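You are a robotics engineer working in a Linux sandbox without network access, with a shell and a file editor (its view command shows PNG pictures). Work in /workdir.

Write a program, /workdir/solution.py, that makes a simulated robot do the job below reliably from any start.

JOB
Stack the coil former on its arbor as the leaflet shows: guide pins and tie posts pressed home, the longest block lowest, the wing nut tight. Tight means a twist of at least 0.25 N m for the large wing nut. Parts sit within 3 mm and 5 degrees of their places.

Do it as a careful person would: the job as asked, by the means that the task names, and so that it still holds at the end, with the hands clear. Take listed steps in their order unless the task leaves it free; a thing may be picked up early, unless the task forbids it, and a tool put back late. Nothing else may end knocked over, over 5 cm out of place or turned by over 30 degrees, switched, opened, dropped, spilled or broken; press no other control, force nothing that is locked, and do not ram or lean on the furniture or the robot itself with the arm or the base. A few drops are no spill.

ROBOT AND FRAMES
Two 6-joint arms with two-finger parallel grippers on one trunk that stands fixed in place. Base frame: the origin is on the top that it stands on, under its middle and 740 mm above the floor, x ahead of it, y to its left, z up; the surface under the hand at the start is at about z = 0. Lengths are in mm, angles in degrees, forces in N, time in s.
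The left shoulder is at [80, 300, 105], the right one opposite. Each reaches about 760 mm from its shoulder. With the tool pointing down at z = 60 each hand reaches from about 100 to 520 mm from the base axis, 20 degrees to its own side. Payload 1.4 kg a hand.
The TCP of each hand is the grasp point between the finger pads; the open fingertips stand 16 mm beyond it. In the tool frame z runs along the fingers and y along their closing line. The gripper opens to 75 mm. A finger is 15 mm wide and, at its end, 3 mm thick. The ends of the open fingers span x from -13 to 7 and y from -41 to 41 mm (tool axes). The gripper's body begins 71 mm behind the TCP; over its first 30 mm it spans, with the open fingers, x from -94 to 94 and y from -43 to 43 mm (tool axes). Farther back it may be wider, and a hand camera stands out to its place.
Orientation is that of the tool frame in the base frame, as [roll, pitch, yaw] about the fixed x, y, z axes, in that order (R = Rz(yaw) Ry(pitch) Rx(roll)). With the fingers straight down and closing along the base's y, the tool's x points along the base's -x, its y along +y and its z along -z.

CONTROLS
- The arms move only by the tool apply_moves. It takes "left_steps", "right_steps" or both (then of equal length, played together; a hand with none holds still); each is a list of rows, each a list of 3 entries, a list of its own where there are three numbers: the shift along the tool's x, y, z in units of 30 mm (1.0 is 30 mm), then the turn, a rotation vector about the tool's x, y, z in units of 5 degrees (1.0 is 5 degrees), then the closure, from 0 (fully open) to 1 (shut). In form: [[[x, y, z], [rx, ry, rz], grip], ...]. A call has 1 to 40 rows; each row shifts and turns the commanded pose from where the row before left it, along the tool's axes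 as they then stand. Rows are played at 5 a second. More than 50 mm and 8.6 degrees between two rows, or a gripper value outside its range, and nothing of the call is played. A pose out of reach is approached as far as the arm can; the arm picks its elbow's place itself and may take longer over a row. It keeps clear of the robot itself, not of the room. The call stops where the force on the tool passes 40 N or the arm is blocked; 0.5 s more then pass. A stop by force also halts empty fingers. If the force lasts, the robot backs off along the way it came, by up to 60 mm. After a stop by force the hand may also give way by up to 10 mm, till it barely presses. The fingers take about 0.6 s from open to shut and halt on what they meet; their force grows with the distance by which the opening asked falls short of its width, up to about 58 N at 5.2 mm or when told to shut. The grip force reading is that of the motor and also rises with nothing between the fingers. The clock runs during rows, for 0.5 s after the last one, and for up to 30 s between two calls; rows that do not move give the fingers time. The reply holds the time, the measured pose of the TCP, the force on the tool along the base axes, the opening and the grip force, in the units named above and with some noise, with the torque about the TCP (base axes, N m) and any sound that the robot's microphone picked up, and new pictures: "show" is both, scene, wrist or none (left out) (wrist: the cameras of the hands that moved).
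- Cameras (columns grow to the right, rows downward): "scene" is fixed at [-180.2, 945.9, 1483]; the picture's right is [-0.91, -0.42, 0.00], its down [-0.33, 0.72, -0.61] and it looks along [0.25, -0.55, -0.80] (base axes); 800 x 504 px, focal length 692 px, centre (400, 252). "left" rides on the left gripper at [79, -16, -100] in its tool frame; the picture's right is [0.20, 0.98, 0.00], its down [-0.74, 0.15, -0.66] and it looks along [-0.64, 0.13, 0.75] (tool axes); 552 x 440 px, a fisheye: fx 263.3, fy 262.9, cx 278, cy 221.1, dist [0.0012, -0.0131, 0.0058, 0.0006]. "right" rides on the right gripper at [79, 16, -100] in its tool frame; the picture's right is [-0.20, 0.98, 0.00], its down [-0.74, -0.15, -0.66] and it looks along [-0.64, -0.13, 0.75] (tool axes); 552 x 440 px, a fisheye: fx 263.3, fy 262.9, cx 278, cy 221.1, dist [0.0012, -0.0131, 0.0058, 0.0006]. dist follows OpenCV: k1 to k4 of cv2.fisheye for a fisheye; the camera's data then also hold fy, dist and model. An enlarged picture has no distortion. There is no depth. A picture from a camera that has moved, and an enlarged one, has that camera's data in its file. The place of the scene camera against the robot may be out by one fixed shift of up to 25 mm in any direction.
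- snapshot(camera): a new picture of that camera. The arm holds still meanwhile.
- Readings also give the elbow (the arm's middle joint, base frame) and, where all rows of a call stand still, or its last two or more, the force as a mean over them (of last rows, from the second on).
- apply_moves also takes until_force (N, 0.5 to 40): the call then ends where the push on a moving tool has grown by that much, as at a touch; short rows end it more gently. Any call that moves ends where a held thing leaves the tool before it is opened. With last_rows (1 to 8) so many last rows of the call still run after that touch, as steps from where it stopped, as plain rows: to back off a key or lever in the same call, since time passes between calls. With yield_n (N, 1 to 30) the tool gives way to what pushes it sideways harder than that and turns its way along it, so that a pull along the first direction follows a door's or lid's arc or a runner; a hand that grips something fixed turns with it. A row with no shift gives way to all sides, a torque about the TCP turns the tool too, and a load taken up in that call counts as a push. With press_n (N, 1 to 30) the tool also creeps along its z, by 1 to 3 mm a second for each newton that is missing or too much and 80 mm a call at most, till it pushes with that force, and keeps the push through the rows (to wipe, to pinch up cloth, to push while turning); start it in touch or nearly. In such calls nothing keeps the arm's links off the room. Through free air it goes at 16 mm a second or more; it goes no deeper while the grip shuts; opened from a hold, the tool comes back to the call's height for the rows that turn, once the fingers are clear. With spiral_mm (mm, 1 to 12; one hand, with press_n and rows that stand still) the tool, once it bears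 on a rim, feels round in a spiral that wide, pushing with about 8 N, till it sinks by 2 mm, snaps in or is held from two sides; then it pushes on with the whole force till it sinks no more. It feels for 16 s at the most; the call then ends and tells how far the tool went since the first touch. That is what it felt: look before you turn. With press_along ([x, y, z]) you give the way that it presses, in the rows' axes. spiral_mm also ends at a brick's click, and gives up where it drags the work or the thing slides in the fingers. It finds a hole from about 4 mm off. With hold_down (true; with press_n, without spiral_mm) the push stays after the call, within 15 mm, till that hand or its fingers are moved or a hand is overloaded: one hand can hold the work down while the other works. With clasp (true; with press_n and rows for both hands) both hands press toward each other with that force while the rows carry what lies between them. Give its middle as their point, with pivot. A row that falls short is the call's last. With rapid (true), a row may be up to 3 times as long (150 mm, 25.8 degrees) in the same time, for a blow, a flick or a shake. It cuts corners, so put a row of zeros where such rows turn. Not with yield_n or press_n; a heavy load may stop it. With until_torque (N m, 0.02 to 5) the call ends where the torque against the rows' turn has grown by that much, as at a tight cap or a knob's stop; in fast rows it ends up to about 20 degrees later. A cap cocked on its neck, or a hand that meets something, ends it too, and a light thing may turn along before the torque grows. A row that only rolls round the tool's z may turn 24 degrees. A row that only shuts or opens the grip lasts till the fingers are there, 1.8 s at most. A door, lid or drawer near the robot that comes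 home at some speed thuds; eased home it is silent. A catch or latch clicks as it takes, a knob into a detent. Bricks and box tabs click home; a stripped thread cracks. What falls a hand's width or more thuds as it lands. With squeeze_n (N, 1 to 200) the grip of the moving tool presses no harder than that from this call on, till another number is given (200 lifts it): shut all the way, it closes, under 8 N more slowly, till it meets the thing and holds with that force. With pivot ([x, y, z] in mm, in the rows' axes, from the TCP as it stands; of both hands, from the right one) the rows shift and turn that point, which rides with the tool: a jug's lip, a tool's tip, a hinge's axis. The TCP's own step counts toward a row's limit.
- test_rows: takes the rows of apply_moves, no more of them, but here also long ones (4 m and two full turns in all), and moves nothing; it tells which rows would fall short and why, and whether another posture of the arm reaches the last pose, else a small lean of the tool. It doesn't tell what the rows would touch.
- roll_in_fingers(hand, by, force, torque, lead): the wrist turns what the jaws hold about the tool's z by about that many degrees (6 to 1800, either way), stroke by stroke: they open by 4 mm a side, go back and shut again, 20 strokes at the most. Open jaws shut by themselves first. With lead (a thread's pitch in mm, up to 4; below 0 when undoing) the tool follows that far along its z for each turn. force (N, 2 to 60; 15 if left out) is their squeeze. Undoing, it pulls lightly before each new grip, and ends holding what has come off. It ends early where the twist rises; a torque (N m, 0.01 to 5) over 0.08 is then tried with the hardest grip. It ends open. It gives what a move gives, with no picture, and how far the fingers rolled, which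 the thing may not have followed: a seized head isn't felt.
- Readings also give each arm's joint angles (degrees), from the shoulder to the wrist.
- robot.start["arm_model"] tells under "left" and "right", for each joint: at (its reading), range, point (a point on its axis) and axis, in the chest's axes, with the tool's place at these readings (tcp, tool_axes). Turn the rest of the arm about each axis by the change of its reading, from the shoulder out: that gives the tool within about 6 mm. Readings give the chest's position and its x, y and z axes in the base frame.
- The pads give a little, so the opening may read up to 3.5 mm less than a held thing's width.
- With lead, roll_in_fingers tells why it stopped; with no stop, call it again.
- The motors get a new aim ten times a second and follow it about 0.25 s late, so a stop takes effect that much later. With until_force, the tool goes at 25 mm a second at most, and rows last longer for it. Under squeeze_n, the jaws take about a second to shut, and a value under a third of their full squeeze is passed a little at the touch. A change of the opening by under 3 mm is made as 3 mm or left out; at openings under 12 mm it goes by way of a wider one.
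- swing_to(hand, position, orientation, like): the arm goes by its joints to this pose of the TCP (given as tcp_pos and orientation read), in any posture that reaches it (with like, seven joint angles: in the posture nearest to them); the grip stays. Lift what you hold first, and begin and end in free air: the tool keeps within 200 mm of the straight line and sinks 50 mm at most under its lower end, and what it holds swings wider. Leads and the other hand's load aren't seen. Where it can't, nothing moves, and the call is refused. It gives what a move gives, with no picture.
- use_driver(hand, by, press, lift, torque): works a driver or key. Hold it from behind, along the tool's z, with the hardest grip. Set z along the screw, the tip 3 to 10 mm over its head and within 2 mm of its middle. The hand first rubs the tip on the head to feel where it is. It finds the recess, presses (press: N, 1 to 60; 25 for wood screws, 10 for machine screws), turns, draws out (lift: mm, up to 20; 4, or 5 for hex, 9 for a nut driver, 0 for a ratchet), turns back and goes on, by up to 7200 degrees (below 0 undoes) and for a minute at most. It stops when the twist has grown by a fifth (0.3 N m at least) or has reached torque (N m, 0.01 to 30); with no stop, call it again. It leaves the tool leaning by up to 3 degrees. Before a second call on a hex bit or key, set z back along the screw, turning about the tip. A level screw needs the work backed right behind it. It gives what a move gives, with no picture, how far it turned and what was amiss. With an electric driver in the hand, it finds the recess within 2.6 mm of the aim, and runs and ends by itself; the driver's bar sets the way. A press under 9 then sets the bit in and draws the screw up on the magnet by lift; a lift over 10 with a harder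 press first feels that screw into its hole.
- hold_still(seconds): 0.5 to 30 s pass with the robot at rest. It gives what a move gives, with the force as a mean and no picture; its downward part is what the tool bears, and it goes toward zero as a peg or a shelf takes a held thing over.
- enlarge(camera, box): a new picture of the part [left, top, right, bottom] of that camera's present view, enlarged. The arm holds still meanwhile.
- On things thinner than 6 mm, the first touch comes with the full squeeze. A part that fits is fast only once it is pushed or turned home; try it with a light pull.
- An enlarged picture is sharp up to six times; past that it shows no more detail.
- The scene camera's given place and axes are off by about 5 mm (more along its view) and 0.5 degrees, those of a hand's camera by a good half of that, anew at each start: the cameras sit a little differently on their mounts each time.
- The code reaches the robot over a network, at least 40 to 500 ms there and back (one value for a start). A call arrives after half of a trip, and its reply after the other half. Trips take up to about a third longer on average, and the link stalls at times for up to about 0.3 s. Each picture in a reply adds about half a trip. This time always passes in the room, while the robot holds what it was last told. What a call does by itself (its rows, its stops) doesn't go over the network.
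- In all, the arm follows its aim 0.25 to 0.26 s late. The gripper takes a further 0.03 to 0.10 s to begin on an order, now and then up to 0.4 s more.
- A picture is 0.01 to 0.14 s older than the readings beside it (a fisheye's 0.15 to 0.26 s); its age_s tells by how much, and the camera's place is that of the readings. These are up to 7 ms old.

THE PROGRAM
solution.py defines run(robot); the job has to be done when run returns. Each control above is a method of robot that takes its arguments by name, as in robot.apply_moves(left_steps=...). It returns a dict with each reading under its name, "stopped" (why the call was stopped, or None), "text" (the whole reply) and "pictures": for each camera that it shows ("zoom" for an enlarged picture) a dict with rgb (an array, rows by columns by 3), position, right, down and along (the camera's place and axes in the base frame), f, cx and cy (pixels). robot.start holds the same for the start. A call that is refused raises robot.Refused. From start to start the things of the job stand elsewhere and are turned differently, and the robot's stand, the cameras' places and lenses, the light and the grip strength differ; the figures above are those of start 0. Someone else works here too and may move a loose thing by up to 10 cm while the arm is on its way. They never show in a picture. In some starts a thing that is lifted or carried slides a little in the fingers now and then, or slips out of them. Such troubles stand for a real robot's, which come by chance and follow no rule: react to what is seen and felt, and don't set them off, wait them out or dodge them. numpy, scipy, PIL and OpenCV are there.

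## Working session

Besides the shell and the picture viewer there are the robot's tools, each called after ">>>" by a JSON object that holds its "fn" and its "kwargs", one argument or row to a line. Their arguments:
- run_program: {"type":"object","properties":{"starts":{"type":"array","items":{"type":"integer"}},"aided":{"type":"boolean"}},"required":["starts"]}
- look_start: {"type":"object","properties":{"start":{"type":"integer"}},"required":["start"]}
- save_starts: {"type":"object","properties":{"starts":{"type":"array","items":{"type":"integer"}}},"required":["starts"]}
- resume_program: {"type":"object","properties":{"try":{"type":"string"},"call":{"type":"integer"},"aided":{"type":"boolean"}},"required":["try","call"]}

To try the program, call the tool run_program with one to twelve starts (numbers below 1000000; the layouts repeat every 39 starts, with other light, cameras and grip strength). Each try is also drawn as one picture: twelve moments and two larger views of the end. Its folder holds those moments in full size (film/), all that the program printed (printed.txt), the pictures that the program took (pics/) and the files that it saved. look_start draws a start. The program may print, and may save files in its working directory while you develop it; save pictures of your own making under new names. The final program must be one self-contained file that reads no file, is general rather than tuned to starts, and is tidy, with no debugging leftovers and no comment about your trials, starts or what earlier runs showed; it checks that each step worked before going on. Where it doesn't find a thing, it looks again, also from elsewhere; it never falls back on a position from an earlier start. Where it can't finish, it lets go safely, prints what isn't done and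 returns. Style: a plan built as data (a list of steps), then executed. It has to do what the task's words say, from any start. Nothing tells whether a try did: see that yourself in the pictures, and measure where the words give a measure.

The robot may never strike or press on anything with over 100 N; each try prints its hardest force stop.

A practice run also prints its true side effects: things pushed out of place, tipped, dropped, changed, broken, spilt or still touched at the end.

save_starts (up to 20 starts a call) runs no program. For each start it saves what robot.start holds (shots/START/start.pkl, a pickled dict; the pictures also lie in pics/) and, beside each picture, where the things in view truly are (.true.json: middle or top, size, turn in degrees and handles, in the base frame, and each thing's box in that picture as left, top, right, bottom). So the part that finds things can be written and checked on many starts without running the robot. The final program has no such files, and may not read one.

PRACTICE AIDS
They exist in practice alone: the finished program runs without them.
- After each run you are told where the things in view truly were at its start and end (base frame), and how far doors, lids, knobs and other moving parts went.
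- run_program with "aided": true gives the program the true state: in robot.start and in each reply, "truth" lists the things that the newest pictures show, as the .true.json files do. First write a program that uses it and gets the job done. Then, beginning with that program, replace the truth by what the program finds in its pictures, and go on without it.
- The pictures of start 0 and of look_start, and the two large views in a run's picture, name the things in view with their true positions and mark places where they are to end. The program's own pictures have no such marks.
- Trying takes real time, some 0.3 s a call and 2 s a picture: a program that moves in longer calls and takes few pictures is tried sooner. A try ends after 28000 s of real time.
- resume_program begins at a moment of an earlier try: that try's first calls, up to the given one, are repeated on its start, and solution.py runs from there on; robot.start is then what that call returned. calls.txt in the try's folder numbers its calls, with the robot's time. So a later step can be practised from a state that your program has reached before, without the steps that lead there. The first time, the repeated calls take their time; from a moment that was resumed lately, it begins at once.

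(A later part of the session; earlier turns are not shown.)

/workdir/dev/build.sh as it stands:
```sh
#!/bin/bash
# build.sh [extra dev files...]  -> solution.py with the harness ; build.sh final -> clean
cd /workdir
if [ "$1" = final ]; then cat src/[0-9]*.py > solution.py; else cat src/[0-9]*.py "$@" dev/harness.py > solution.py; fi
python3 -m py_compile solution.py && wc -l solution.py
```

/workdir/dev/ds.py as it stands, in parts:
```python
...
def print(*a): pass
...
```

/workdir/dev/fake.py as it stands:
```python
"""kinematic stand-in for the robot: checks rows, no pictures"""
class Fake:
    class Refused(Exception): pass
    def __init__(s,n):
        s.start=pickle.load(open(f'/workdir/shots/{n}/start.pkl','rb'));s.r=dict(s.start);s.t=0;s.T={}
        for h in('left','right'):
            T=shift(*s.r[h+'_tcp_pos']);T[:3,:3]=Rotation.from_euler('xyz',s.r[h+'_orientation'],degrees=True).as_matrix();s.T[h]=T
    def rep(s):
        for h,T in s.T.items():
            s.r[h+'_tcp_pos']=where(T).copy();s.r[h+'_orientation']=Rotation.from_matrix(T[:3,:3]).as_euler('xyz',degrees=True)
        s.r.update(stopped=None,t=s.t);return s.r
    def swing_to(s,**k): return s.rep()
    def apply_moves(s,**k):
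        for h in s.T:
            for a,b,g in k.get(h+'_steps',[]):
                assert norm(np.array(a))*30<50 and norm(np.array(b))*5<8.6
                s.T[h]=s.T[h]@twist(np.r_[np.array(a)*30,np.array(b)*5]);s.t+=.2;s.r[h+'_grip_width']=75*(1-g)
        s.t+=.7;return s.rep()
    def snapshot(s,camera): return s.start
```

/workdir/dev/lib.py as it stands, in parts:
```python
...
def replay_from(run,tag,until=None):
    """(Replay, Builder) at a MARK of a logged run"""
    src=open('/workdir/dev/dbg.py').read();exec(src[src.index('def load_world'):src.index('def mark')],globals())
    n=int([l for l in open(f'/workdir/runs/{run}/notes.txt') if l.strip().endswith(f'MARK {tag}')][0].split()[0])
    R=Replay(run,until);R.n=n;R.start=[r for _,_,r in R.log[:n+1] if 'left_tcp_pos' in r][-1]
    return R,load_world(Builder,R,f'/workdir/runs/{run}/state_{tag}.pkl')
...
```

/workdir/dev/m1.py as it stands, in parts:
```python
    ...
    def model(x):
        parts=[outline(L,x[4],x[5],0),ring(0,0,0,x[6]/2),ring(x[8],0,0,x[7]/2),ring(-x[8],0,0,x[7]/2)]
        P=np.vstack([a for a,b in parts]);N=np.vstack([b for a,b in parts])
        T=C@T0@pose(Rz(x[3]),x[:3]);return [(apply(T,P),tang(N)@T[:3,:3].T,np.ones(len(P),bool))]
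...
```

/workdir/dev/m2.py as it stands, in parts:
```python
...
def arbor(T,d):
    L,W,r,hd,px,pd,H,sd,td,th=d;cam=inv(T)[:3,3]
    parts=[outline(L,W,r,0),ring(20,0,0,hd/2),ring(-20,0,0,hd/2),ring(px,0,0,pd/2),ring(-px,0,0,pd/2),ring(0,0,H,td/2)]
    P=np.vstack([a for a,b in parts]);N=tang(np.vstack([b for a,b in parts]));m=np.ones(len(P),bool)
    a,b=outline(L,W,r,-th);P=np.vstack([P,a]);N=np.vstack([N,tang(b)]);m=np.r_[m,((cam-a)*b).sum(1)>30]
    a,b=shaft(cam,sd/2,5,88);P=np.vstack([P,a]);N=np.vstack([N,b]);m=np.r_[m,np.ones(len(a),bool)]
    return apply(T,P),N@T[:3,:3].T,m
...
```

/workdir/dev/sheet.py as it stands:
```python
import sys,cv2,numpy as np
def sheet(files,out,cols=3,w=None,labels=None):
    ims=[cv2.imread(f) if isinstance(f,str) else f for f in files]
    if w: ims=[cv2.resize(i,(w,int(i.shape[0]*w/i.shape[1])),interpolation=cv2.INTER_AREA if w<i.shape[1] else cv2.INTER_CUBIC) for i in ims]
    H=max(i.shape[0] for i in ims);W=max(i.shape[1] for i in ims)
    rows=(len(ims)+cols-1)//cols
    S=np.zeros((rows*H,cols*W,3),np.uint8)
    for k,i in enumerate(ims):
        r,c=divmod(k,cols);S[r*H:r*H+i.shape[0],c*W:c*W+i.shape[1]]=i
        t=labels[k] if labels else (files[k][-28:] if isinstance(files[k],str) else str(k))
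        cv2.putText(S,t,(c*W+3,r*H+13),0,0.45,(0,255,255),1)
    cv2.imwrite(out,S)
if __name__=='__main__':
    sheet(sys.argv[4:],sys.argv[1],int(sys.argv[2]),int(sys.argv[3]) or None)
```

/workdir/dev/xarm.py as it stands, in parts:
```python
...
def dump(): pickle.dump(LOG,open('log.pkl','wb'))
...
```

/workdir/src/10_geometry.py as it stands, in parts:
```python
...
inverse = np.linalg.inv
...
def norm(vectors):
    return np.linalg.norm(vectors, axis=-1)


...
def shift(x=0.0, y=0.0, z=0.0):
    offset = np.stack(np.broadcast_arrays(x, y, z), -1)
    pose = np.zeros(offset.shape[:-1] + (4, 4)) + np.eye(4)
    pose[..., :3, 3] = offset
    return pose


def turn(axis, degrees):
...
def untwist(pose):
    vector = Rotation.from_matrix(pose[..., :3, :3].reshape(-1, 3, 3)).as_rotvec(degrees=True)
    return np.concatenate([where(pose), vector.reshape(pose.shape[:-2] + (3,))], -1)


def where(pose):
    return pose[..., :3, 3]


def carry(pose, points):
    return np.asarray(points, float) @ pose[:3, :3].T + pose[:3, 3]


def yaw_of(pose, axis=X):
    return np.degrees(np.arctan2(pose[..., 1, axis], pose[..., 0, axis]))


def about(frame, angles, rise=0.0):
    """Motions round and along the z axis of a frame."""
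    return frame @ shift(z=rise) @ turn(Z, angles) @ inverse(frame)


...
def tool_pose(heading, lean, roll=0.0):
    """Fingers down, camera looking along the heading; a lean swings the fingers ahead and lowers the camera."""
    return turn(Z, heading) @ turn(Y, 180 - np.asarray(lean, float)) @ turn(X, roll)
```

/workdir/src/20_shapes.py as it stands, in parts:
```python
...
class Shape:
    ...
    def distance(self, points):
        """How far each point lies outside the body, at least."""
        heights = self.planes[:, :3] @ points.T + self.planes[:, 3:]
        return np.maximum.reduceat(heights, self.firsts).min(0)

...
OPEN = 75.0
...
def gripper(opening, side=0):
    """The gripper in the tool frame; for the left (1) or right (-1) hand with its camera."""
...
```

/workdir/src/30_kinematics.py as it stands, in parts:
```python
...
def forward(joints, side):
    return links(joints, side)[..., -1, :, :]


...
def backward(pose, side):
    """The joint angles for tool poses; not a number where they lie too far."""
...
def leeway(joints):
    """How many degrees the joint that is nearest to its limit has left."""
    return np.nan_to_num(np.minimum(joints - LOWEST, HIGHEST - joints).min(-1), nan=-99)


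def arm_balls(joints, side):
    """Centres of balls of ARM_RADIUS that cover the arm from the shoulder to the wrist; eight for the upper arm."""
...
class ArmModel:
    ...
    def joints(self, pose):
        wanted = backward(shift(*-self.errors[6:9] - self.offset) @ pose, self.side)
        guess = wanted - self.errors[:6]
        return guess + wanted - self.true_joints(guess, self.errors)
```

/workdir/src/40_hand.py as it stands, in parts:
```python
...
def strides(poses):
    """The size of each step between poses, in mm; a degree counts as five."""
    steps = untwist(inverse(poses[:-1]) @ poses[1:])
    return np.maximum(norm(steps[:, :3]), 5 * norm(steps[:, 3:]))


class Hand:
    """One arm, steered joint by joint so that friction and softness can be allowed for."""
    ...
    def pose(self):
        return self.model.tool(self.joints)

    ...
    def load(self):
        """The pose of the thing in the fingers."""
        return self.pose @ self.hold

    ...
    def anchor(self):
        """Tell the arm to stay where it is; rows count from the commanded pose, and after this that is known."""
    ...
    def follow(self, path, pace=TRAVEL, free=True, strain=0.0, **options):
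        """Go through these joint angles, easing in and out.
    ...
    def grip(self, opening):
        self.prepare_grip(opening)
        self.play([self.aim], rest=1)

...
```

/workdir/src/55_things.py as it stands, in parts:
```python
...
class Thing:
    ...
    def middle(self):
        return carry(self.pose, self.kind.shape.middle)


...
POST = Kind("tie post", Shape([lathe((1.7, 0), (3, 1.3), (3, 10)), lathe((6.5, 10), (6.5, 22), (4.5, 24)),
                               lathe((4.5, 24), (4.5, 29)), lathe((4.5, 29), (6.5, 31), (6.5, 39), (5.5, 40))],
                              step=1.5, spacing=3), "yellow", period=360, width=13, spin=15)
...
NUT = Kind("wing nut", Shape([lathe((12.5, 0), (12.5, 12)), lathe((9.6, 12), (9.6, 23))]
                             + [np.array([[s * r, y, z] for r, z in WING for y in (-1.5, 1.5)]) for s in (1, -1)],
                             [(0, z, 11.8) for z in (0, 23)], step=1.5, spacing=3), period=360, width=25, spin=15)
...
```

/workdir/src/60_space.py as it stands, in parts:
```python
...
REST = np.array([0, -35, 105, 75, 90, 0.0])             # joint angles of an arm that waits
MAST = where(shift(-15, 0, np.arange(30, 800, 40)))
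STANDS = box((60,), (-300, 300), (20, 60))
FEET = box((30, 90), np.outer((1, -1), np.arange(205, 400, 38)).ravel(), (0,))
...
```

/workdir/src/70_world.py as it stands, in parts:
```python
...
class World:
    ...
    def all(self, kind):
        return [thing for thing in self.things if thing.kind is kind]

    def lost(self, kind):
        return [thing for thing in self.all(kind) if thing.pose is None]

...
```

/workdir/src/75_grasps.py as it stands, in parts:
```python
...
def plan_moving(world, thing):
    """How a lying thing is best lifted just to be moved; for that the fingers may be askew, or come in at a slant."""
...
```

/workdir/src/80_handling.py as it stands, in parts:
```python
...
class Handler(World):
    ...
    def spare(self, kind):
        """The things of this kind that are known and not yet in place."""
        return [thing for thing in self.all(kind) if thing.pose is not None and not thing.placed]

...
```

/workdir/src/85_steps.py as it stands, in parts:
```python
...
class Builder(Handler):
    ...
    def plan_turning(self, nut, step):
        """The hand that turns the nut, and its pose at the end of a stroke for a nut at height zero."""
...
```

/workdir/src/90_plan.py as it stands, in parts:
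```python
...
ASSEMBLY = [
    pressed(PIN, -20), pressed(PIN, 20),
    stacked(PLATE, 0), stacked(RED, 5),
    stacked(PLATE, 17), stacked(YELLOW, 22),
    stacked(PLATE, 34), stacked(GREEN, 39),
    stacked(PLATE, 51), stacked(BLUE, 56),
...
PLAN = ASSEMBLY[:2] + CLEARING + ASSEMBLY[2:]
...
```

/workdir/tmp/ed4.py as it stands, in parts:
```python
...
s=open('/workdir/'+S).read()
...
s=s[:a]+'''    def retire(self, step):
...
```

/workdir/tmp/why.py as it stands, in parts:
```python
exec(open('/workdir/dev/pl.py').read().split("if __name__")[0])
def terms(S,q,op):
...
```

```bash
cd /workdir && cat dev/pl.py dev/lib.py; cat tmp/worlds | head -50; ls dev tmp | head -150
```

```text
"""planning test of all steps with teleporting hands: pl.py layout-or-run ..."""
exec(open('/workdir/dev/lib.py').read());exec(open('/workdir/dev/fake.py').read())
OUT=[]
def seize(s,g):
    g.hand.held,g.hand.hold,g.hand.opening=g.thing,inverse(g.grip),g.width-1.5;OUT.append(g.hand.name[0]+str(round(g.rating)));return g.hand
def put_down(s,h,p): h.held.pose=p;h.held=None;OUT[-1]='*'+OUT[-1]+'>'
Handler.seize=seize;Handler.put_down=put_down;Handler.lift=lambda *a:0;Hand.line=lambda *a,**k:0
def test(W,name):
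    OUT.clear();t0=time.process_time()
    for h in W.hands: h.joints=REST.astype(float)
    for k,st in enumerate(PLAN[:-1]):
        if any(st is c for c in CLEARING):
            n=len(OUT)
            try: st.action(W,st)
            except Setback as e: OUT.append(f'[c{e}]');W.hands[0].held=W.hands[1].held=None
            if len(OUT)>n: OUT.append(st.kind.name[:3]+' ')
            continue
        try: h,p=W.fetch(st);thing=h.held;OUT.append((f'^{p.low-st.home:.0f}' if p.low-st.home>20 else '')+' ')
        except Setback as e: OUT.append(f'[{e}] ');thing=(W.spare(st.kind)+W.lost(st.kind))[0]
        for h in W.hands: h.held=None
        thing.pose=W.arbor.pose@shift(st.x,0,st.home);thing.placed=True
    try: h,T=W.plan_turning(W.all(NUT)[0],PLAN[-1]);OUT.append(f'turn {h.name[0]}{yaw_of(T,Y):.0f}/{np.degrees(np.arccos(-T[2,2])):.0f}')
    except Setback as e: OUT.append(f' [{e}]')
    print(name[-3:],''.join(OUT),f'({time.process_time()-t0:.0f}s)',flush=True)
if __name__=='__main__':
  for a in sys.argv[1:]:
    try: W=replay_from(a,0)[1] if '_' in a else truth_world(int(a))
    except Exception as e: print(a,repr(e)[:60]);continue
    test(W,a)
"""load all src modules into one namespace"""
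import glob,sys,pickle,json,os,re,time
sys.path.insert(0,'/workdir/dev')
from sheet import sheet
for _f in sorted(glob.glob('/workdir/src/[0-9]*.py')):
    exec(compile(open(_f).read(),_f,'exec'))
if os.path.exists('/workdir/tmp/s.png'): os.remove('/workdir/tmp/s.png')
np.set_printoptions(precision=2,suppress=True,linewidth=200)
@functools.lru_cache(maxsize=4)
def load_log(run):
    L=pickle.load(open(f'/workdir/runs/{run}/log.pkl','rb'))
    files=sorted(glob.glob(f'/workdir/runs/{run}/pics/*.png'),key=lambda f:int(os.path.basename(f).split('_')[0]))
    for k,p in L[0][2]['pictures'].items(): p['file']=f'/workdir/runs/{run}/pics/000_{k}.png'
    files=[f for f in files if not os.path.basename(f).startswith('000_')]
    ps=[p for nm,a,r in L[1:] if not isinstance(r,str) for p in r['pictures'].values()]
    for p,f in zip(ps[::-1],files[::-1]): p['file']=f
    return L
def with_rgb(run,n,r):
    r=dict(r);r['pictures']={k:dict(p,rgb=cv2.imread(p['file'])[:,:,::-1].copy() if os.path.exists(p.get('file','')) else np.ones((440,552,3),np.uint8)) for k,p in r['pictures'].items()};return r
class Replay:
    class Refused(Exception): pass
    class End(BaseException): pass
    def __init__(s,run,until=None):
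        s.run=run;s.log=load_log(run);s.n=0;s.start=with_rgb(run,0,s.log[0][2]);s.until=until or len(s.log)-1;s.t=0
    def __getattr__(s,name):
        def call(**k):
            if s.n>=s.until: raise s.End('end of log')
            s.n+=1;nm,args,r=s.log[s.n]
            if nm!=name: raise s.End(f'call {s.n}: {name} but log has {nm}')
            if isinstance(r,str): raise s.Refused(r)
            s.t=r.get('t',s.t);return with_rgb(s.run,s.n,r)
        return call
def truths(run):
    out={}
    for nm,a,r in load_log(run):
        if isinstance(r,str): continue
        tr=r.get('truth') or []
        for l in (tr.values() if isinstance(tr,dict) else [tr]):
            for t in l:
                c=np.array(t['centre'])
                if not any(norm(c-np.array(o['centre']))<4 for o in out.setdefault(t['name'],[])): out[t['name']].append(t)
    return out
def survey_views(run):
    """Hands and views of a logged run (uncalibrated)"""
    R=Replay(run);H={n:Hand(R,n) for n in('left','right')};V=[]
    for n,(nm,a,r) in enumerate(R.log):
        if nm=='apply_moves' or nm=='swing_to':
            h=H[a['hand'] if nm=='swing_to' else 'left' if 'left_steps' in a else 'right']
            if nm=='swing_to': h.aim=backward(h.reading,h.side)
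            else:
                T=forward(h.aim,h.side)
                for s,w,g in a[h.name+'_steps']: T=T@twist(np.r_[np.array(s)*30,np.array(w)*5])
                h.aim=backward(T,h.side)
            if not isinstance(r,str): h.take(r)
        elif nm in('snapshot','enlarge'):
            V.append(View(H[a['camera']],list(with_rgb(run,n,r)['pictures'].values())[0]));V[-1].n=n
    return H,V
def draw(view,items,k=1,blockers=(),crop=None):
    """items: (shape,pose[,bgr])"""
    im=cv2.resize(view.picture['rgb'][:,:,::-1],None,fx=k,fy=k,interpolation=cv2.INTER_CUBIC)
    for it in items:
        for u in (view.expect(it[0],it[1],blockers)[1]+.5)*k-.5:
            cv2.circle(im,(int(u[0]*16),int(u[1]*16)),10 if k<2 else 14,it[2] if len(it)>2 else (255,0,255),-1,cv2.LINE_AA,4)
    if crop is not None:
        c=view.pixels(np.asarray(crop[0],float));im=cv2.getRectSubPix(im,(crop[1],crop[1]),tuple(float(x) for x in c*k))
    return im
def calibrated(st,run='011'):
    D=pickle.load(open(f'/workdir/tmp/cal_{st}.pkl','rb'));w=World(Replay(f'{run}_start{st}'));w.arbor.pose=D['arbor'];V=[]
    for h in w.hands: h.model.errors=D['errors'][h.name]
    for d in D['views']:
        h=w.hands[d['hand']=='right'];h.joints=d['joints'];V.append(View(h,d['picture']))
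    return w,V
def ray(view,px):
    p=view.picture;d=(np.array(px,float)-[p['cx'],p['cy']])/[p['f'],p.get('fy',p['f'])]
    if p.get('model')=='fisheye':
        r=norm(d);a=r
        for _ in range(8): a=r/np.polyval([*p['dist'][::-1],1],a*a)
        d=np.r_[d/r*np.sin(a),np.cos(a)]
    else: d=unit(np.r_[d,1])
    return view.pose[:3,:3]@d
def on_plane(view,px,z):
    d=ray(view,px);return view.eye+d*(z-view.eye[2])/d[2]
def triangulate(obs):
    A=[];b=[]
    for v,px in obs:
        d=ray(v,px);P=np.eye(3)-np.outer(d,d);A.append(P);b.append(P@v.eye)
    return np.linalg.lstsq(np.vstack(A),np.concatenate(b),rcond=None)[0]
def run_views(run,ns=None):
    """views of a logged run with its final calibration, by call number; things from world.pkl"""
    D=pickle.load(open(f'/workdir/runs/{run}/world.pkl','rb'));R=Replay(run);H={n:Hand(R,n) for n in('left','right')};V={}
    for h,e in zip(H.values(),D['errors']): h.model.errors=e
    for n,(nm,a,r) in enumerate(R.log):
        if nm in('apply_moves','swing_to'):
            h=H[a['hand'] if nm=='swing_to' else 'left' if 'left_steps' in a else 'right']
            if nm=='swing_to': h.aim=backward(h.reading,h.side)
            else:
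                T=forward(h.aim,h.side)
                for s,w,g in a[h.name+'_steps']: T=T@twist(np.r_[np.array(s)*30,np.array(w)*5])
                h.aim=backward(T,h.side)
            if not isinstance(r,str): h.take(r)
        elif nm in('snapshot','enlarge') and (ns is None or n in ns):
            V[n]=View(H[a['camera']],list(with_rgb(run,n,r)['pictures'].values())[0])
    return V,D['things']
def truth_world(n):
    """a World from the saved truth; the arbor's place is only guessed"""
    w=Builder(Fake(n));T=[]
    for f in glob.glob(f'/workdir/shots/{n}/pics/*.true.json'):
        for t in json.load(open(f))['things']:
            if not any(o['name']==t['name'] and norm(np.subtract(o['centre'],t['centre']))<4 for o in T): T.append(t)
    K={'cheek':PLATE,'red':RED,'yellow':YELLOW,'green':GREEN,'blue':BLUE,'white':WHITE,'guide':PIN,'brass':POST,'large':NUT}
    w.things.remove(w.all(UNSEEN)[0]);w.floor=10.
    for t in T:
        k=K.get(t['name'].split()[0]);c=t['centre']
        if k is None or not w.lost(k): continue
        P=shift(c[0],c[1])@turn(Z,t['yaw']-90*(k in(NUT,POST)))@k.rests[int(k is NUT and t['tilt']<95)]
        w.lost(k)[0].pose=shift(c[0],c[1],5) if k is PIN else P
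        if k is PLATE: w.things.append(Thing(RIBS,P))
    a,b=[where(t.pose) for t in w.all(PIN)];w.all(PIN_BLOCK)[0].pose=shift(*((a+b)/2)[:2])@turn(Z,np.degrees(np.arctan2(*(a-b)[1::-1])))
    c=np.mean([where(t.pose) for t in w.all(PLATE)],0);pts=np.vstack([carry(P,s.cloud) for s,P,_ in w.bodies()])
    def gap(x,y): return min(ARBOR.shape.distance(carry(inverse(shift(x,y,10)@turn(Z,90)),pts*[1,1,0])).min(),POST_BLOCK.shape.distance(carry(inverse(shift(x-105,y-55)@turn(Z,90)),pts*[1,1,0])).min(),20)-abs(y-c[1]+295)*.05-abs(x-385)*.05
    x,y=max(((x,y) for x in(285,335,385) for y in c[1]-np.arange(250,345,10)),key=lambda p:gap(*p))
    w.arbor.pose=shift(x,y,BASE_TOP)@turn(Z,90);w.all(POST_BLOCK)[0].pose=shift(x-105,y-55)@turn(Z,90);w.bench=BENCH+[x,y]
    w.things.append(Thing(LEAFLET,shift(x+192,y)@turn(Y,30)))
    return w
def trace(run,a,b):
    """aim less place of each joint after each call"""
    L=load_log(run);aim={}
    for n,(nm,k,r) in enumerate(L[:b+1]):
        if isinstance(r,str) or nm not in('apply_moves','swing_to'): continue
        name=k.get('hand') or ('left' if 'left_steps' in k else 'right');side=1 if name=='left' else -1
        P=shift(*r[name+'_tcp_pos']);P[:3,:3]=Rotation.from_euler('xyz',r[name+'_orientation'],degrees=True).as_matrix()
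        if nm=='swing_to':
            T=shift(*k['position']);T[:3,:3]=Rotation.from_euler('xyz',k['orientation'],degrees=True).as_matrix()
        else:
            T=aim[name]
            for s,w,g in k[name+'_steps']: T=T@twist(np.r_[np.array(s)*30,np.array(w)*5])
        aim[name]=T;q=backward(P,side)
        if n>=a: print(n,name[0],len(k.get(name+'_steps',[])),'q',q.round(1),'lag',(backward(T,side)-q).round(1),'z',round(P[2,3],1),'F',np.round(r[name+'_ft_force']),'w',r[name+'_grip_width'],(r['stopped'] or '')[:40])
def replay_from(run,tag,until=None):
    """(Replay, Builder) at a MARK of a logged run"""
    src=open('/workdir/dev/dbg.py').read();exec(src[src.index('def load_world'):src.index('def mark')],globals())
    n=int([l for l in open(f'/workdir/runs/{run}/notes.txt') if l.strip().endswith(f'MARK {tag}')][0].split()[0])
    R=Replay(run,until);R.n=n;R.start=[r for _,_,r in R.log[:n+1] if 'left_tcp_pos' in r][-1]
    return R,load_world(Builder,R,f'/workdir/runs/{run}/state_{tag}.pkl')
def spy(shape,IM,R,calls,**k):
    """draw the best fit of this shape in the views at these calls"""
    global fit
    f0=fit;best={}
    def fit(sh,start,frame,spread,views,blockers=(),*a,**kw):
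        F=f0(sh,start,frame,spread,views,blockers,*a,**kw)
        if sh is shape and R.n in calls and F.support>best.get(R.n,0):
            best[R.n]=F.support
            for i,v in enumerate(views):
                s=f0(sh,F.pose,frame,[.01]*6,[v],blockers,(2,))
                im=draw(v,[(sh,F.pose),(ARBOR.shape,W.arbor.pose,(0,255,0))],1,[b for b in blockers if b[0] is not ARBOR.shape]);cv2.putText(im,f'{F.support:.2f} own {s.support:.2f} seen {s.seen:.2f}',(60,30),0,.8,(0,255,255),2);IM[R.n,i]=im
        return F
024_start195
022_start157
022_start158
022_start159
022_start160
022_start161
022_start162
022_start163
022_start164
022_start165
022_start166
022_start167
023_start168
027_start208
023_start170
027_start210
023_start172
023_start173
027_start213
021_start136
021_start137
021_start138
021_start139
027_start218
027_start219
023_start181
027_start222
023_start184
027_start224
027_start225
027_start226
027_start227
024_start189
024_start190
027_start230
024_start192
024_start193
027_start233dev:
build.sh
c1.py
dbg.py
ds.py
e1.py
e10.py
e2.py
e3.py
e4.py
e5.py
e6.py
e7.py
e8.py
e9.py
ent.py
ev.py
fake.py
grid.py
harness.py
kin.py
lag.py
lag2.py
lib.py
m1.py
m2.py
m3.py
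m4.py
m5.py
m6.py
m7.py
n.sh
nut.py
oor.py
pics.py
pl.py
pl0.py
rs.py
sb.py
sheet.py
show.py
slips.py
sub.py
tb.py
top.py
v1.py
v2.py
v3.py
v4.py
v5.py
v6.py
vis0.py
wall.py
xarm.py

tmp:
B.pkl
a.py
a.txt
b.py
b.txt
cal010.pkl
cal_129.pkl
cal_130.pkl
cal_131.pkl
cal_132.pkl
calib.pkl
cut.py
e.py
ed.py
ed1.py
ed2.py
ed3.py
ed4.py
keep.py
o1
o2
pa.py
pb.py
pc.py
pl_a.txt
pl_b.txt
probe.py
s.png
s2.png
s224.png
sc.py
sc2.py
sc3.py
t1.py
t2.py
tops.py
v180.py
why.py
worlds
x1.py
x2.py
x208.npy
x224.npy
x3.py
x4.py
y208.npy
y225.npy
```

```bash
cd /workdir && export OMP_NUM_THREADS=1 && cat > tmp/x5.py <<'EOF'
exec(open('/workdir/dev/lib.py').read())
for a in sys.argv[1:]:
    try: W=replay_from(a,0)[1]
    except Exception as e: print(a,repr(e)[:60]);continue
    for h in W.hands: h.joints=REST.astype(float)
    for st in ASSEMBLY[:-1]:
        t=(W.spare(st.kind)+W.lost(st.kind))[0];t.pose=W.arbor.pose@shift(st.x,0,st.home);t.placed=True
    t0=time.process_time()
    try:
        h,T=W.plan_turning(W.all(NUT)[0],PLAN[-1])
        J=h.model.joints(about(W.arbor.pose,np.linspace(-20,100,9),90)@T)
        print(a[-3:],where(W.arbor.pose)[:2].round(),h.name[0],round(yaw_of(T,Y)),round(np.degrees(np.arccos(-T[2,2]))),'leeway',leeway(J).min().round(1),round(time.process_time()-t0,1),flush=True)
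    except Setback as e: print(a,e)
EOF
(python3 tmp/x5.py $(head -19 tmp/worlds) > tmp/o1 &  python3 tmp/x5.py $(tail -19 tmp/worlds) > tmp/o2; wait); cat tmp/o1 tmp/o2
```

```text
195 [402. -31.] r 90 50 leeway 18.0 0.4
157 [389. -49.] r 90 35 leeway 16.6 0.1
158 [390.  72.] l 20 40 leeway 14.9 0.1
159 [ 381. -137.] r 80 25 leeway 11.7 0.1
160 [351. -87.] r 90 25 leeway 7.0 0.1
161 [395. -34.] r 90 45 leeway 18.3 0.1
162 [331. -87.] r 90 20 leeway 12.5 0.1
163 [385. -91.] r 80 40 leeway 17.3 0.1
164 [ 394. -144.] r 70 20 leeway 7.0 0.1
165 [ 394. -139.] r 80 25 leeway 8.7 0.1
166 [397.  54.] r 100 55 leeway 20.6 0.1
167 [394.  25.] l 10 40 leeway 17.6 0.1
168 [396.   8.] l 10 45 leeway 16.0 0.1
208 [297. -31.] r 100 30 leeway 10.5 0.1
170 [380.  61.] l 10 40 leeway 17.8 0.1
210 [344.   8.] r 100 40 leeway 15.7 0.1
172 [400. -41.] r 90 45 leeway 16.7 0.1
173 [386.  18.] l 10 40 leeway 16.8 0.1
213 [387. -34.] r 90 40 leeway 15.7 0.1
136 [282.  17.] l 0 25 leeway 13.3 0.4
137 [385. -36.] r 90 40 leeway 18.2 0.1
138 [387. -35.] r 90 40 leeway 17.4 0.1
139 [384. -91.] r 80 35 leeway 16.6 0.1
218 [334.   7.] r 100 35 leeway 16.8 0.1
219 [392. 167.] l 30 30 leeway 13.2 0.1
181 [386. -36.] r 90 40 leeway 17.1 0.1
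222 [386. -36.] r 90 40 leeway 16.0 0.1
184 [380. -25.] r 90 40 leeway 15.6 0.1
224 [331. -44.] r 90 25 leeway 13.9 0.1
225 [329. -39.] r 90 25 leeway 11.7 0.1
226 [383. -45.] r 90 35 leeway 17.0 0.1
227 [337.  15.] r 100 40 leeway 16.2 0.1
024_start189 FileNotFoundError(2, 'No such file or directory')
190 [392. -34.] r 90 45 leeway 18.3 0.1
230 [380. -34.] r 90 35 leeway 15.9 0.1
192 [388. -85.] r 80 45 leeway 17.7 0.1
193 [391. -45.] r 90 40 leeway 17.6 0.1
233 [387. 172.] l 30 25 leeway 12.8 0.1
```

```bash
cd /workdir && export OMP_NUM_THREADS=1 && cat > tmp/x6.py <<'EOF'
exec(open('/workdir/dev/lib.py').read())
for n,run in ((16,'023_start172'),(24,'027_start219'),(37,'024_start193')):
    T=[]
    for f in glob.glob(f'/workdir/shots/{n}/pics/*.true.json'):
        for t in json.load(open(f))['things']:
            if not any(o['name']==t['name'] and norm(np.subtract(o['centre'],t['centre']))<4 for o in T): T.append(t)
    print(n,[(t['name'][:6],np.round(t['centre']).astype(int).tolist(),round(t['yaw'])) for t in T])
    W=replay_from(run,0)[1]
    print([(t.kind.name[:6],None if t.pose is None else t.middle.round().astype(int).tolist()) for t in W.things])
    print([l for l in open(f'runs/{run}/notes.txt') if 'MARK 0' in l])
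EOF
python3 tmp/x6.py; ls runs/023_start172 runs/023_start172/pics | head -20
```

```text
16 [('cheek ', [345, 313, 17], -4), ('red fo', [529, -426, 6], 85), ('cheek ', [339, 226, 17], -4), ('yellow', [324, -331, 6], 141), ('cheek ', [333, 138, 17], -4), ('green ', [367, -480, 6], -113), ('cheek ', [484, 304, 17], -4), ('blue f', [213, -201, 6], 58), ('cheek ', [478, 217, 17], -4), ('white ', [325, -219, 6], -29), ('cheek ', [473, 129, 17], -4), ('guide ', [407, -207, 59], -89), ('guide ', [457, -206, 59], -89), ('brass ', [438, -45, 7], -78), ('brass ', [570, -236, 7], 180), ('large ', [213, 136, 11], 42)]
[('arbor', [400, -41, 101]), ('plate', [490, 125, 16]), ('plate', [496, 296, 16]), ('plate', [489, 209, 15]), ('plate', [343, 135, 16]), ('plate', [351, 222, 15]), ('plate', [361, 312, 15]), ('pin bl', [446, -212, 14]), ('post b', [293, -93, 9]), ('red bl', [533, -434, 5]), ('yellow', [332, -337, 6]), ('green ', [375, -484, 6]), ('blue b', [224, -203, 5]), ('white ', [334, -226, 6]), ('wing n', [224, 136, 10]), ('tie po', [578, -246, 5]), ('tie po', None), ('guide ', [420, -213, 58]), ('guide ', [471, -213, 58]), ('leafle', [666, 19, 131]), ("plate'", [490, 125, 7]), ("plate'", [496, 296, 6]), ("plate'", [489, 209, 6]), ("plate'", [343, 135, 6]), ("plate'", [351, 222, 6]), ("plate'", [361, 312, 6])]
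['232 580s MARK 0\n']
24 [('cheek ', [306, 558, 17], 4), ('red fo', [518, -144, 6], 73), ('cheek ', [313, 471, 17], 4), ('yellow', [421, -283, 6], 163), ('cheek ', [320, 384, 17], 4), ('green ', [131, 51, 6], 27), ('cheek ', [445, 569, 17], 4), ('blue f', [212, -70, 6], -19), ('cheek ', [452, 482, 17], 4), ('white ', [389, -185, 6], -169), ('cheek ', [459, 394, 17], 4), ('guide ', [399, -28, 59], -103), ('guide ', [448, -39, 59], -103), ('brass ', [335, 159, 7], 123), ('brass ', [141, 385, 7], 15), ('large ', [295, -85, 11], -76)]
[('arbor', [392, 167, 101]), ('plate', [463, 399, 16]), ('plate', [309, 564, 16]), ('plate', [324, 384, 16]), ('plate', [317, 471, 16]), ('plate', [468, 497, 5]), ('plate', [449, 575, 16]), ('pin bl', [432, -31, 14]), ('post b', [286, 112, 7]), ('red bl', [526, -140, 5]), ('yellow', [431, -286, 7]), ('green ', [136, 49, 8]), ('blue b', [218, -73, 6]), ('white ', [398, -189, 6]), ('wing n', [302, -86, 13]), ('tie po', [341, 162, 6]), ('tie po', [142, 389, 6]), ('guide ', [455, -36, 57]), ('guide ', [406, -25, 58]), ('leafle', [641, 201, 131]), ("plate'", [463, 399, 7]), ("plate'", [309, 564, 7]), ("plate'", [324, 384, 7]), ("plate'", [317, 471, 7]), ("plate'", [449, 575, 7])]
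['57 149s MARK 0\n']
37 [('cheek ', [337, 347, 17], -12), ('red fo', [419, -360, 6], -96), ('cheek ', [319, 261, 17], -12), ('yellow', [319, -333, 6], -133), ('cheek ', [300, 176, 17], -12), ('green ', [542, -387, 6], -70), ('cheek ', [474, 317, 17], -12), ('blue f', [72, -165, 6], -178), ('cheek ', [455, 232, 17], -12), ('white ', [185, -110, 6], -110), ('cheek ', [437, 146, 17], -12), ('guide ', [331, -239, 59], -78), ('guide ', [380, -229, 59], -78), ('brass ', [445, -10, 7], -42), ('brass ', [128, -41, 7], -179), ('large ', [517, -115, 11], -32)]
[('arbor', [391, -45, 101]), ('plate', [446, 137, 17]), ('plate', [468, 224, 17]), ('plate', [350, 337, 16]), ('plate', [328, 252, 16]), ('plate', [307, 167, 16]), ('plate', [487, 303, 15]), ('pin bl', [356, -244, 14]), ('post b', [284, -96, 7]), ('red bl', [412, -374, 5]), ('yellow', [314, -345, 5]), ('green ', [538, -401, 6]), ('blue b', [73, -167, 5]), ('white ', [187, -114, 6]), ('wing n', [519, -129, 11]), ('tie po', [132, -44, 6]), ('tie po', [449, -19, 5]), ('guide ', [328, -248, 57]), ('guide ', [378, -240, 57]), ('leafle', [655, -70, 132]), ("plate'", [446, 137, 7]), ("plate'", [468, 224, 7]), ("plate'", [350, 337, 6]), ("plate'", [328, 252, 7]), ("plate'", [307, 167, 7]), ("plate'", [487, 303, 5])]
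['59 136s MARK 0\n']
runs/023_start172:
calls.txt
film.png
log.pkl
notes.txt
printed.txt
solution.py
state_0.pkl
state_1.pkl
state_2.pkl
world.pklls: cannot access 'runs/023_start172/pics': No such file or directory
```

```bash
cd /workdir && export OMP_NUM_THREADS=1 && cat > tmp/x7.py <<'EOF'
exec(open('/workdir/dev/pl.py').read().split("if __name__")[0])
for f in glob.glob(f'/workdir/shots/16/pics/*scene.true.json'):
    for t in json.load(open(f))['things']:
        if t['name'].startswith('brass'): print(t)
for flip in (90,-90):
    W=replay_from('023_start172',0)[1]
    A=W.arbor.pose;print(untwist(A))
    p=carry(A,(0,-48.5,0))
    W.lost(POST)[0].pose=shift(p[0],p[1]-8)@turn(Z,yaw_of(A)+90+flip)@POST.rests[0]
    t=W.all(POST)[1];print(t.middle)
    for h in W.hands: h.joints=REST.astype(float)
    g=plan_moving(W,t);print(g.rating,g.hand and (g.hand.name,g.width,g.opening,(t.pose@g.grip).round(2)))
im=cv2.imread('shots/16/pics/000_scene.png');cv2.imwrite('tmp/s2.png',cv2.resize(im[130:330,250:550],None,fx=4,fy=4,interpolation=cv2.INTER_CUBIC))
EOF
python3 tmp/x7.py; grep -n "brass" -r runs/023_start172/printed.txt | head
```

```text
{'name': 'brass tie post', 'centre': [438.0, -45.0, 7.0], 'size': [13.0, 13.0, 40.0], 'yaw': -78.0, 'tilt': 90, 'foot_top_z': [0.0, 13.0]}
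{'name': 'brass tie post', 'centre': [570.0, -236.0, 7.0], 'size': [13.0, 13.0, 40.0], 'yaw': 180.0, 'tilt': 90, 'foot_top_z': [0.0, 13.0], 'box': [380, 189, 391, 199]}
[399.95 -40.85  48.     0.     0.    89.04]
[448.44 -49.66   6.5 ]
-11.546076655818208 ('right', 40, np.float64(58.0), array([[ -1.  ,   0.02,   0.  , 452.5 ],
       [  0.02,   0.98,   0.17, -52.08],
       [ -0.  ,   0.17,  -0.98,  19.79],
       [  0.  ,   0.  ,   0.  ,   1.  ]]))
[399.95 -40.85  48.     0.     0.    89.04]
[448.44 -49.66   6.5 ]
-11.546076655817734 ('right', 40, np.float64(58.0), array([[ -1.  ,   0.02,   0.  , 452.5 ],
       [  0.02,   0.98,   0.17, -52.08],
       [ -0.  ,   0.17,  -0.98,  19.79],
       [  0.  ,   0.  ,   0.  ,   1.  ]]))
```

View /workdir/tmp/s2.png

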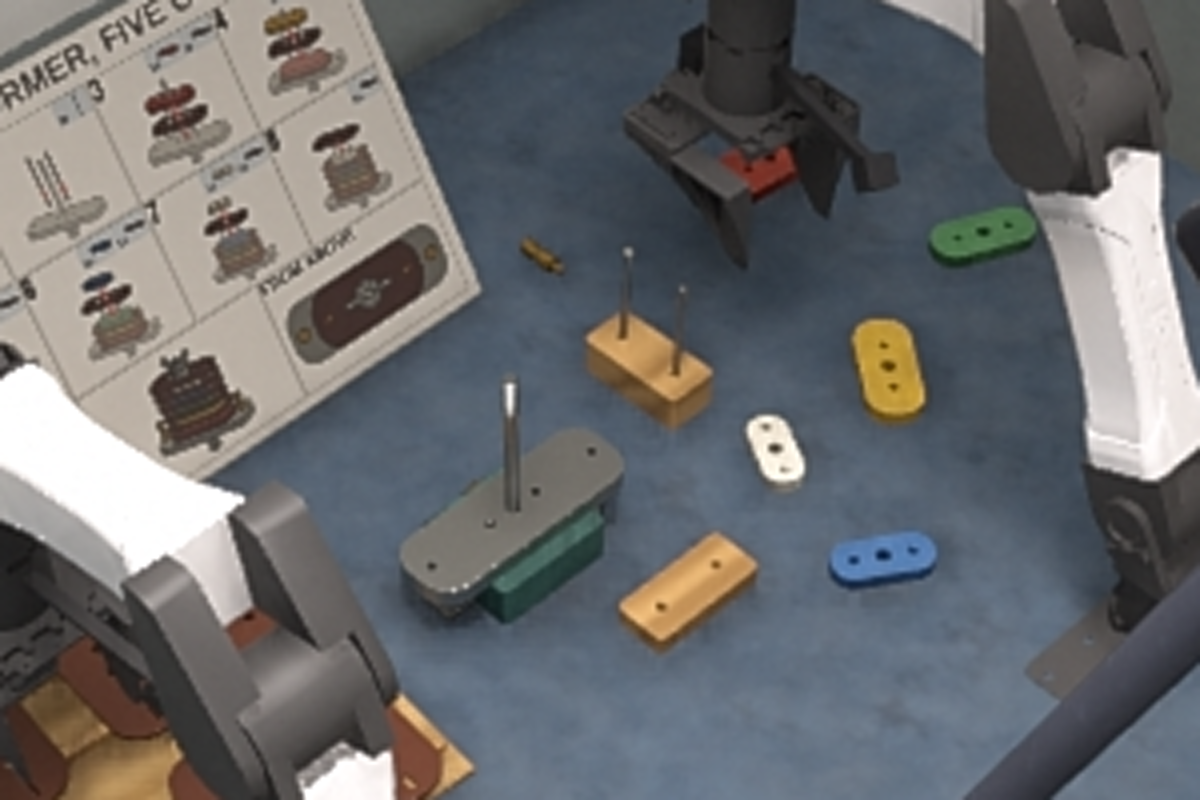

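```bash
cd /workdir && cat tmp/probe.py; ls runs | grep -E "^02[56]"; ls runs/026*; cat tmp/sc3.py
```

```text
def run(robot):
    H=[Hand(robot,'left'),Hand(robot,'right')]
    rng=np.random.default_rng(1);OUT=[]
    for h in H:
        h.anchor()
        for q0 in ([0,25,63,62,60,-42],[0,8,85,45,100,15]):
            h.follow([h.joints+[0,-15,0,0,0,0],q0])
            T0=forward(q0,h.side)
            for rep in range(5):
                for ang,pace,rise in ((0,4,8),(3,4,10),(3,7,12),(6,7,12),(6,11,20)):
                    T=shift(*rng.normal(0,1.5,2))@T0
                    axis=joint_axes(links(h.joints,h.side),h.side)[4]
                    A=shift(*where(T)+[0,0,rise])@twist([0,0,0,*axis*ang*rng.choice([-1,1])])@shift(*-where(T))@T
                    t=REC.t
                    h.follow(h.model.joints(np.array([A,shift(z=3)@T,T])),pace,rest=1)
                    OUT.append((h.side,q0[1],ang,pace,REC.t-t,*(where(h.pose)-where(T)),*(h.joints-h.model.joints(T))))
    pickle.dump(OUT,open('probe.pkl','wb'));print(len(OUT))
025_start134
026_start173
026_start188
026_start190
runs/026_start173:
calls.txt
film
film.png
log.pkl
notes.txt
pics
printed.txt
probe.pkl
solution.py

runs/026_start188:
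calls.txt
film
film.png
log.pkl
notes.txt
pics
printed.txt
probe.pkl
solution.py

runs/026_start190:
calls.txt
film
film.png
log.pkl
notes.txt
pics
printed.txt
probe.pkl
solution.py
exec(open('/workdir/dev/lib.py').read())
for run in sorted(os.path.basename(d) for d in glob.glob('/workdir/runs/02[123]_*')):
    L=pickle.load(open(f'/workdir/runs/{run}/log.pkl','rb'));s=run[-3:]+': '
    marks={int(l.split()[0]):l.split()[-1] for l in open(f'/workdir/runs/{run}/notes.txt') if 'MARK' in l}
    for n,(nm,a,r) in enumerate(L):
        if n in marks and int(marks[n])<4: s+=f'|M{marks[n]}@{n} '
        if isinstance(r,str): continue
        m=re.search('heard: (.*)',r.get('text',''))
        if m:
            h='left' if 'left_steps' in a else 'right'
            s+=f"{m[1]}@{n}(F{r[h+'_ft_force'][2]:.0f}) ";keys=[k for k in r if 'hear' in k or 'sound' in k]
    print(s)
print(keys)
```

```bash
cd /workdir && export OMP_NUM_THREADS=1 && cat > tmp/probe2.py <<'EOF'

def run(robot):
    H=[Hand(robot,'left'),Hand(robot,'right')];H[0].partner,H[1].partner=H[1],H[0]
    h=H[1];h.anchor();rng=np.random.default_rng(1);OUT=[]
    T0=shift(140,-90,110)@tool_pose(70,10)
    q0=backward(T0,-1);print(q0,leeway(q0))
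    h.follow([h.joints+[0,-25,0,0,0,0],q0+[0,-10,-20,0,0,0],q0])
    for opening in (75,20):
      h.grip(opening);n=0
      while n<130:
        T=shift(rng.uniform(50,170),rng.uniform(-230,-120),rng.uniform(17,40))@tool_pose(rng.uniform(0,360),rng.uniform(-45,45),rng.uniform(-25,25))
        A=shift(z=50)@T
        if leeway(backward(np.array([T,A]),-1)).min()<4 or strides(np.array([T0,A]))[0]>5*100: continue
        d=gripper(OPEN,-1).distance(carry(inverse(T),FEET)).min()
        if d>70: continue
        n+=1
        P=np.array([forward(h.aim,-1),A,T]);S=untwist(inverse(P[:-1])@P[1:])
        try: r=robot.test_rows(right_steps=[[(s[:3]/30).tolist(),(s[3:]/5).tolist(),h.closure] for s in S])['text']
        except robot.Refused as e: r='REF '+str(e)
        OUT.append((opening,T,r))
    pickle.dump(OUT,open('probe.pkl','wb'));print(len(OUT))
EOF
dev/build.sh tmp/probe2.py
```

```text
2211 solution.py
```

>>> {"fn": "run_program", "kwargs": {
  "starts": [193]
}}

```text
start 193: the program ran to its end; ended at 49 s after 264 calls; force stops 0; side effects: none; picture: runs/028_start193/film.png
truly, at the start (base frame, mm): cheek plate middle [337.0, 347.0, 17.0], turned -12.0 degrees; red former block middle [419.0, -360.0, 6.0], turned -96.0 degrees; cheek plate middle [319.0, 261.0, 17.0], turned -12.0 degrees; yellow former block middle [319.0, -333.0, 6.0], turned -133.0 degrees; cheek plate middle [300.0, 176.0, 17.0], turned -12.0 degrees; green former block middle [542.0, -387.0, 6.0], turned -70.0 degrees; cheek plate middle [474.0, 317.0, 17.0], turned -12.0 degrees; blue former block middle [72.0, -165.0, 6.0], turned -178.0 degrees; cheek plate middle [455.0, 232.0, 17.0], turned -12.0 degrees; white former block middle [185.0, -110.0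, 6.0], turned -110.0 degrees; cheek plate middle [437.0, 146.0, 17.0], turned -12.0 degrees; guide pin middle [331.0, -239.0, 59.0], turned -78.0 degrees; guide pin middle [380.0, -229.0, 59.0], turned -78.0 degrees; brass tie post middle [445.0, -10.0, 7.0], turned -42.0 degrees; brass tie post middle [128.0, -41.0, 7.0], turned -179.0 degrees; large wing nut middle [517.0, -115.0, 11.0], turned -32.0 degrees
truly, at the end (base frame, mm): cheek plate middle [337.0, 347.0, 17.0], turned -12.0 degrees; red former block middle [419.0, -360.0, 6.0], turned -96.0 degrees; cheek plate middle [319.0, 261.0, 17.0], turned -12.0 degrees; yellow former block middle [319.0, -333.0, 6.0], turned -133.0 degrees; cheek plate middle [300.0, 176.0, 17.0], turned -12.0 degrees; green former block middle [542.0, -387.0, 6.0], turned -70.0 degrees; cheek plate middle [474.0, 317.0, 17.0], turned -12.0 degrees; blue former block middle [72.0, -165.0, 6.0], turned -178.0 degrees; cheek plate middle [455.0, 232.0, 17.0], turned -12.0 degrees; white former block middle [185.0, -110.0, 6.0], turned -110.0 degrees; cheek plate middle [437.0, 146.0, 17.0], turned -12.0 degrees; guide pin middle [331.0, -239.0, 59.0], turned -78.0 degrees; guide pin middle [380.0, -229.0, 59.0], turned -78.0 degrees; brass tie post middle [445.0, -10.0, 7.0], turned -42.0 degrees; brass tie post middle [128.0, -41.0, 7.0], turned -179.0 degrees; large wing nut middle [517.0, -115.0, 11.0], turned -32.0 degrees
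264 29s 260 | setbacks 0 | wall 51 cpu 1
```

```bash
cd /workdir && export OMP_NUM_THREADS=1 && cat runs/028_start193/notes.txt | head -5; cat > tmp/x8.py <<'EOF'
exec(open('/workdir/dev/lib.py').read())
import collections
O=pickle.load(open('runs/028_start193/probe.pkl','rb'))
C=collections.Counter(re.sub(r'[-\d.]+','#',r)[:260] for _,_,r in O)
for k,v in C.most_common(8): print(v,k)
rows=[]
for op,T,r in O:
    q=backward(T,-1);b=inverse(T);g=gripper(OPEN,-1)
    rows.append((op,g.distance(carry(b,FEET)).min(),gripper(op,-1).distance(carry(b,FEET)).min(),g.distance(carry(b,np.vstack([STANDS,arm_balls(q,-1)[:8]]))).min(),g.distance(carry(b,MAST)).min(),r))
for op in (75,20):
  print(op)
  for x in sorted([x for x in rows if x[0]==op and min(x[3:5])>35],key=lambda x:x[1])[::2]: print(np.round(x[1:5]),x[5][:110].replace('\n',' '))
EOF
python3 tmp/x8.py
```

```text
1 1s [ 69.2   -9.94 116.27  63.66  89.86  -0.79] 24.336713358073254
264 29s 260
107 every row is in reach
56 right hand would fall short: row #, # (row #: the arm would meet the robot's body; short by # mm and # degrees; no clear posture reaches the last pose from here)
42 right hand would fall short: row # (row #: the arm would meet the robot's body; short by # mm and # degrees; no clear posture reaches the last pose from here; it does with the tool turned by [#, #, #] degrees about the base axes)
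30 right hand would fall short: row #, # (row #: the arm would meet the robot's body; short by # mm and # degrees; no clear posture reaches the last pose from here; it does with the tool turned by [#, #, #] degrees about the base axes)
19 right hand would fall short: row # (row #: the arm would meet the robot's body; short by # mm and # degrees; no clear posture reaches the last pose from here)
4 right hand would fall short: row #, # (row #: the arm would meet the robot's body; short by # mm and # degrees; another posture of the arm reaches the last pose)
2 right hand would fall short: row # (row #: the arm would meet the robot's body; short by # mm and # degrees; another posture of the arm reaches the last pose)
75
[ 10.  10.  55. 145.] right hand would fall short: row 1, 2 (row 1: the arm would meet the robot's body; short by 5.0 mm and 3.0 deg
[12. 12. 46. 94.] right hand would fall short: row 1, 2 (row 1: the arm would meet the robot's body; short by 20.0 mm and 16.0 d
[ 16.  16.  51. 153.] every row is in reach
[19. 19. 68. 46.] right hand would fall short: row 1, 2 (row 1: the arm would meet the robot's body; short by 24.0 mm and 30.0 d
[ 21.  21.  35. 127.] every row is in reach
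[21. 21. 40. 68.] right hand would fall short: row 1, 2 (row 1: the arm would meet the robot's body; short by 37.0 mm and 22.0 d
[23. 23. 47. 37.] right hand would fall short: row 2 (row 2: the arm would meet the robot's body; short by 22.0 mm and 0.0 degre
[23. 23. 35. 77.] right hand would fall short: row 2 (row 2: the arm would meet the robot's body; short by 31.0 mm and 0.0 degre
[23. 23. 35. 83.] right hand would fall short: row 1, 2 (row 1: the arm would meet the robot's body; short by 13.0 mm and 11.0 d
[ 24.  24.  41. 116.] right hand would fall short: row 2 (row 2: the arm would meet the robot's body; short by 20.0 mm and 0.0 degre
[ 24.  24.  39. 109.] right hand would fall short: row 2 (row 2: the arm would meet the robot's body; short by 28.0 mm and 0.0 degre
[ 26.  26.  61. 105.] every row is in reach
[26. 26. 56. 74.] every row is in reach
[ 27.  27.  36. 123.] every row is in reach
[ 27.  27.  53. 100.] right hand would fall short: row 2 (row 2: the arm would meet the robot's body; short by 42.0 mm and 0.0 degre
[28. 28. 45. 88.] every row is in reach
[29. 29. 93. 43.] every row is in reach
[32. 32. 66. 83.] right hand would fall short: row 2 (row 2: the arm would meet the robot's body; short by 4.0 mm and 0.0 degree
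[ 34.  34. 101.  59.] every row is in reach
[ 38.  38.  52. 109.] every row is in reach
[ 39.  39.  79. 114.] every row is in reach
[ 41.  41.  61. 106.] every row is in reach
[43. 43. 77. 91.] every row is in reach
[ 44.  44.  77. 113.] every row is in reach
[ 45.  45.  86. 120.] every row is in reach
[ 50.  50.  99. 120.] every row is in reach
[ 52.  52.  47. 130.] every row is in reach
[53. 53. 51. 45.] every row is in reach
[55. 55. 75. 74.] every row is in reach
[58. 58. 71. 84.] every row is in reach
[ 60.  60.  48. 109.] every row is in reach
[ 63.  63.  89. 116.] every row is in reach
[66. 66. 61. 48.] every row is in reach
[ 69.  69.  65. 123.] every row is in reach
20
[  7.  18.  55. 110.] right hand would fall short: row 2 (row 2: the arm would meet the robot's body; short by 51.0 mm and 0.0 degre
[12. 40. 54. 78.] every row is in reach
[ 15.  19.  35. 102.] right hand would fall short: row 2 (row 2: the arm would meet the robot's body; short by 20.0 mm and 0.0 degre
[15. 15. 48. 81.] every row is in reach
[16. 42. 46. 79.] every row is in reach
[17. 26. 43. 75.] right hand would fall short: row 2 (row 2: the arm would meet the robot's body; short by 27.0 mm and 0.0 degre
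[ 18.   4.  48. 103.] right hand would fall short: row 1, 2 (row 1: the arm would meet the robot's body; short by 19.0 mm and 7.0 de
[ 20.  44.  88. 125.] every row is in reach
[22. 25. 36. 76.] right hand would fall short: row 2 (row 2: the arm would meet the robot's body; short by 27.0 mm and 0.0 degre
[23. 45. 54. 95.] every row is in reach
[25. 52. 48. 94.] every row is in reach
[25. 51. 56. 47.] right hand would fall short: row 1, 2 (row 1: the arm would meet the robot's body; short by 24.0 mm and 31.0 d
[ 26.  26.  57. 105.] every row is in reach
[ 28.  38.  36. 119.] every row is in reach
[29. 41. 73. 53.] every row is in reach
[30. 30. 73. 77.] every row is in reach
[ 32.  47.  47. 177.] every row is in reach
[ 33.  33.  49. 116.] every row is in reach
[35. 42. 55. 87.] every row is in reach
[ 35.  63. 104.  95.] every row is in reach
[ 37.  18.  38. 122.] every row is in reach
[38. 65. 53. 97.] every row is in reach
[41. 53. 61. 68.] every row is in reach
[ 42.  68.  60. 131.] every row is in reach
[43. 70. 57. 48.] every row is in reach
[44. 44. 61. 61.] every row is in reach
[46. 48. 88. 39.] right hand would fall short: row 2 (row 2: the arm would meet the robot's body; short by 24.0 mm and 0.0 degre
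[ 47.  47.  45. 111.] every row is in reach
[ 48.  48.  90. 111.] every row is in reach
[ 51.  60.  82. 127.] every row is in reach
[ 52.  52.  54. 112.] every row is in reach
[ 55.  58.  88. 105.] every row is in reach
[ 56.  56.  63. 127.] every row is in reach
[ 60.  60.  59. 167.] every row is in reach
```

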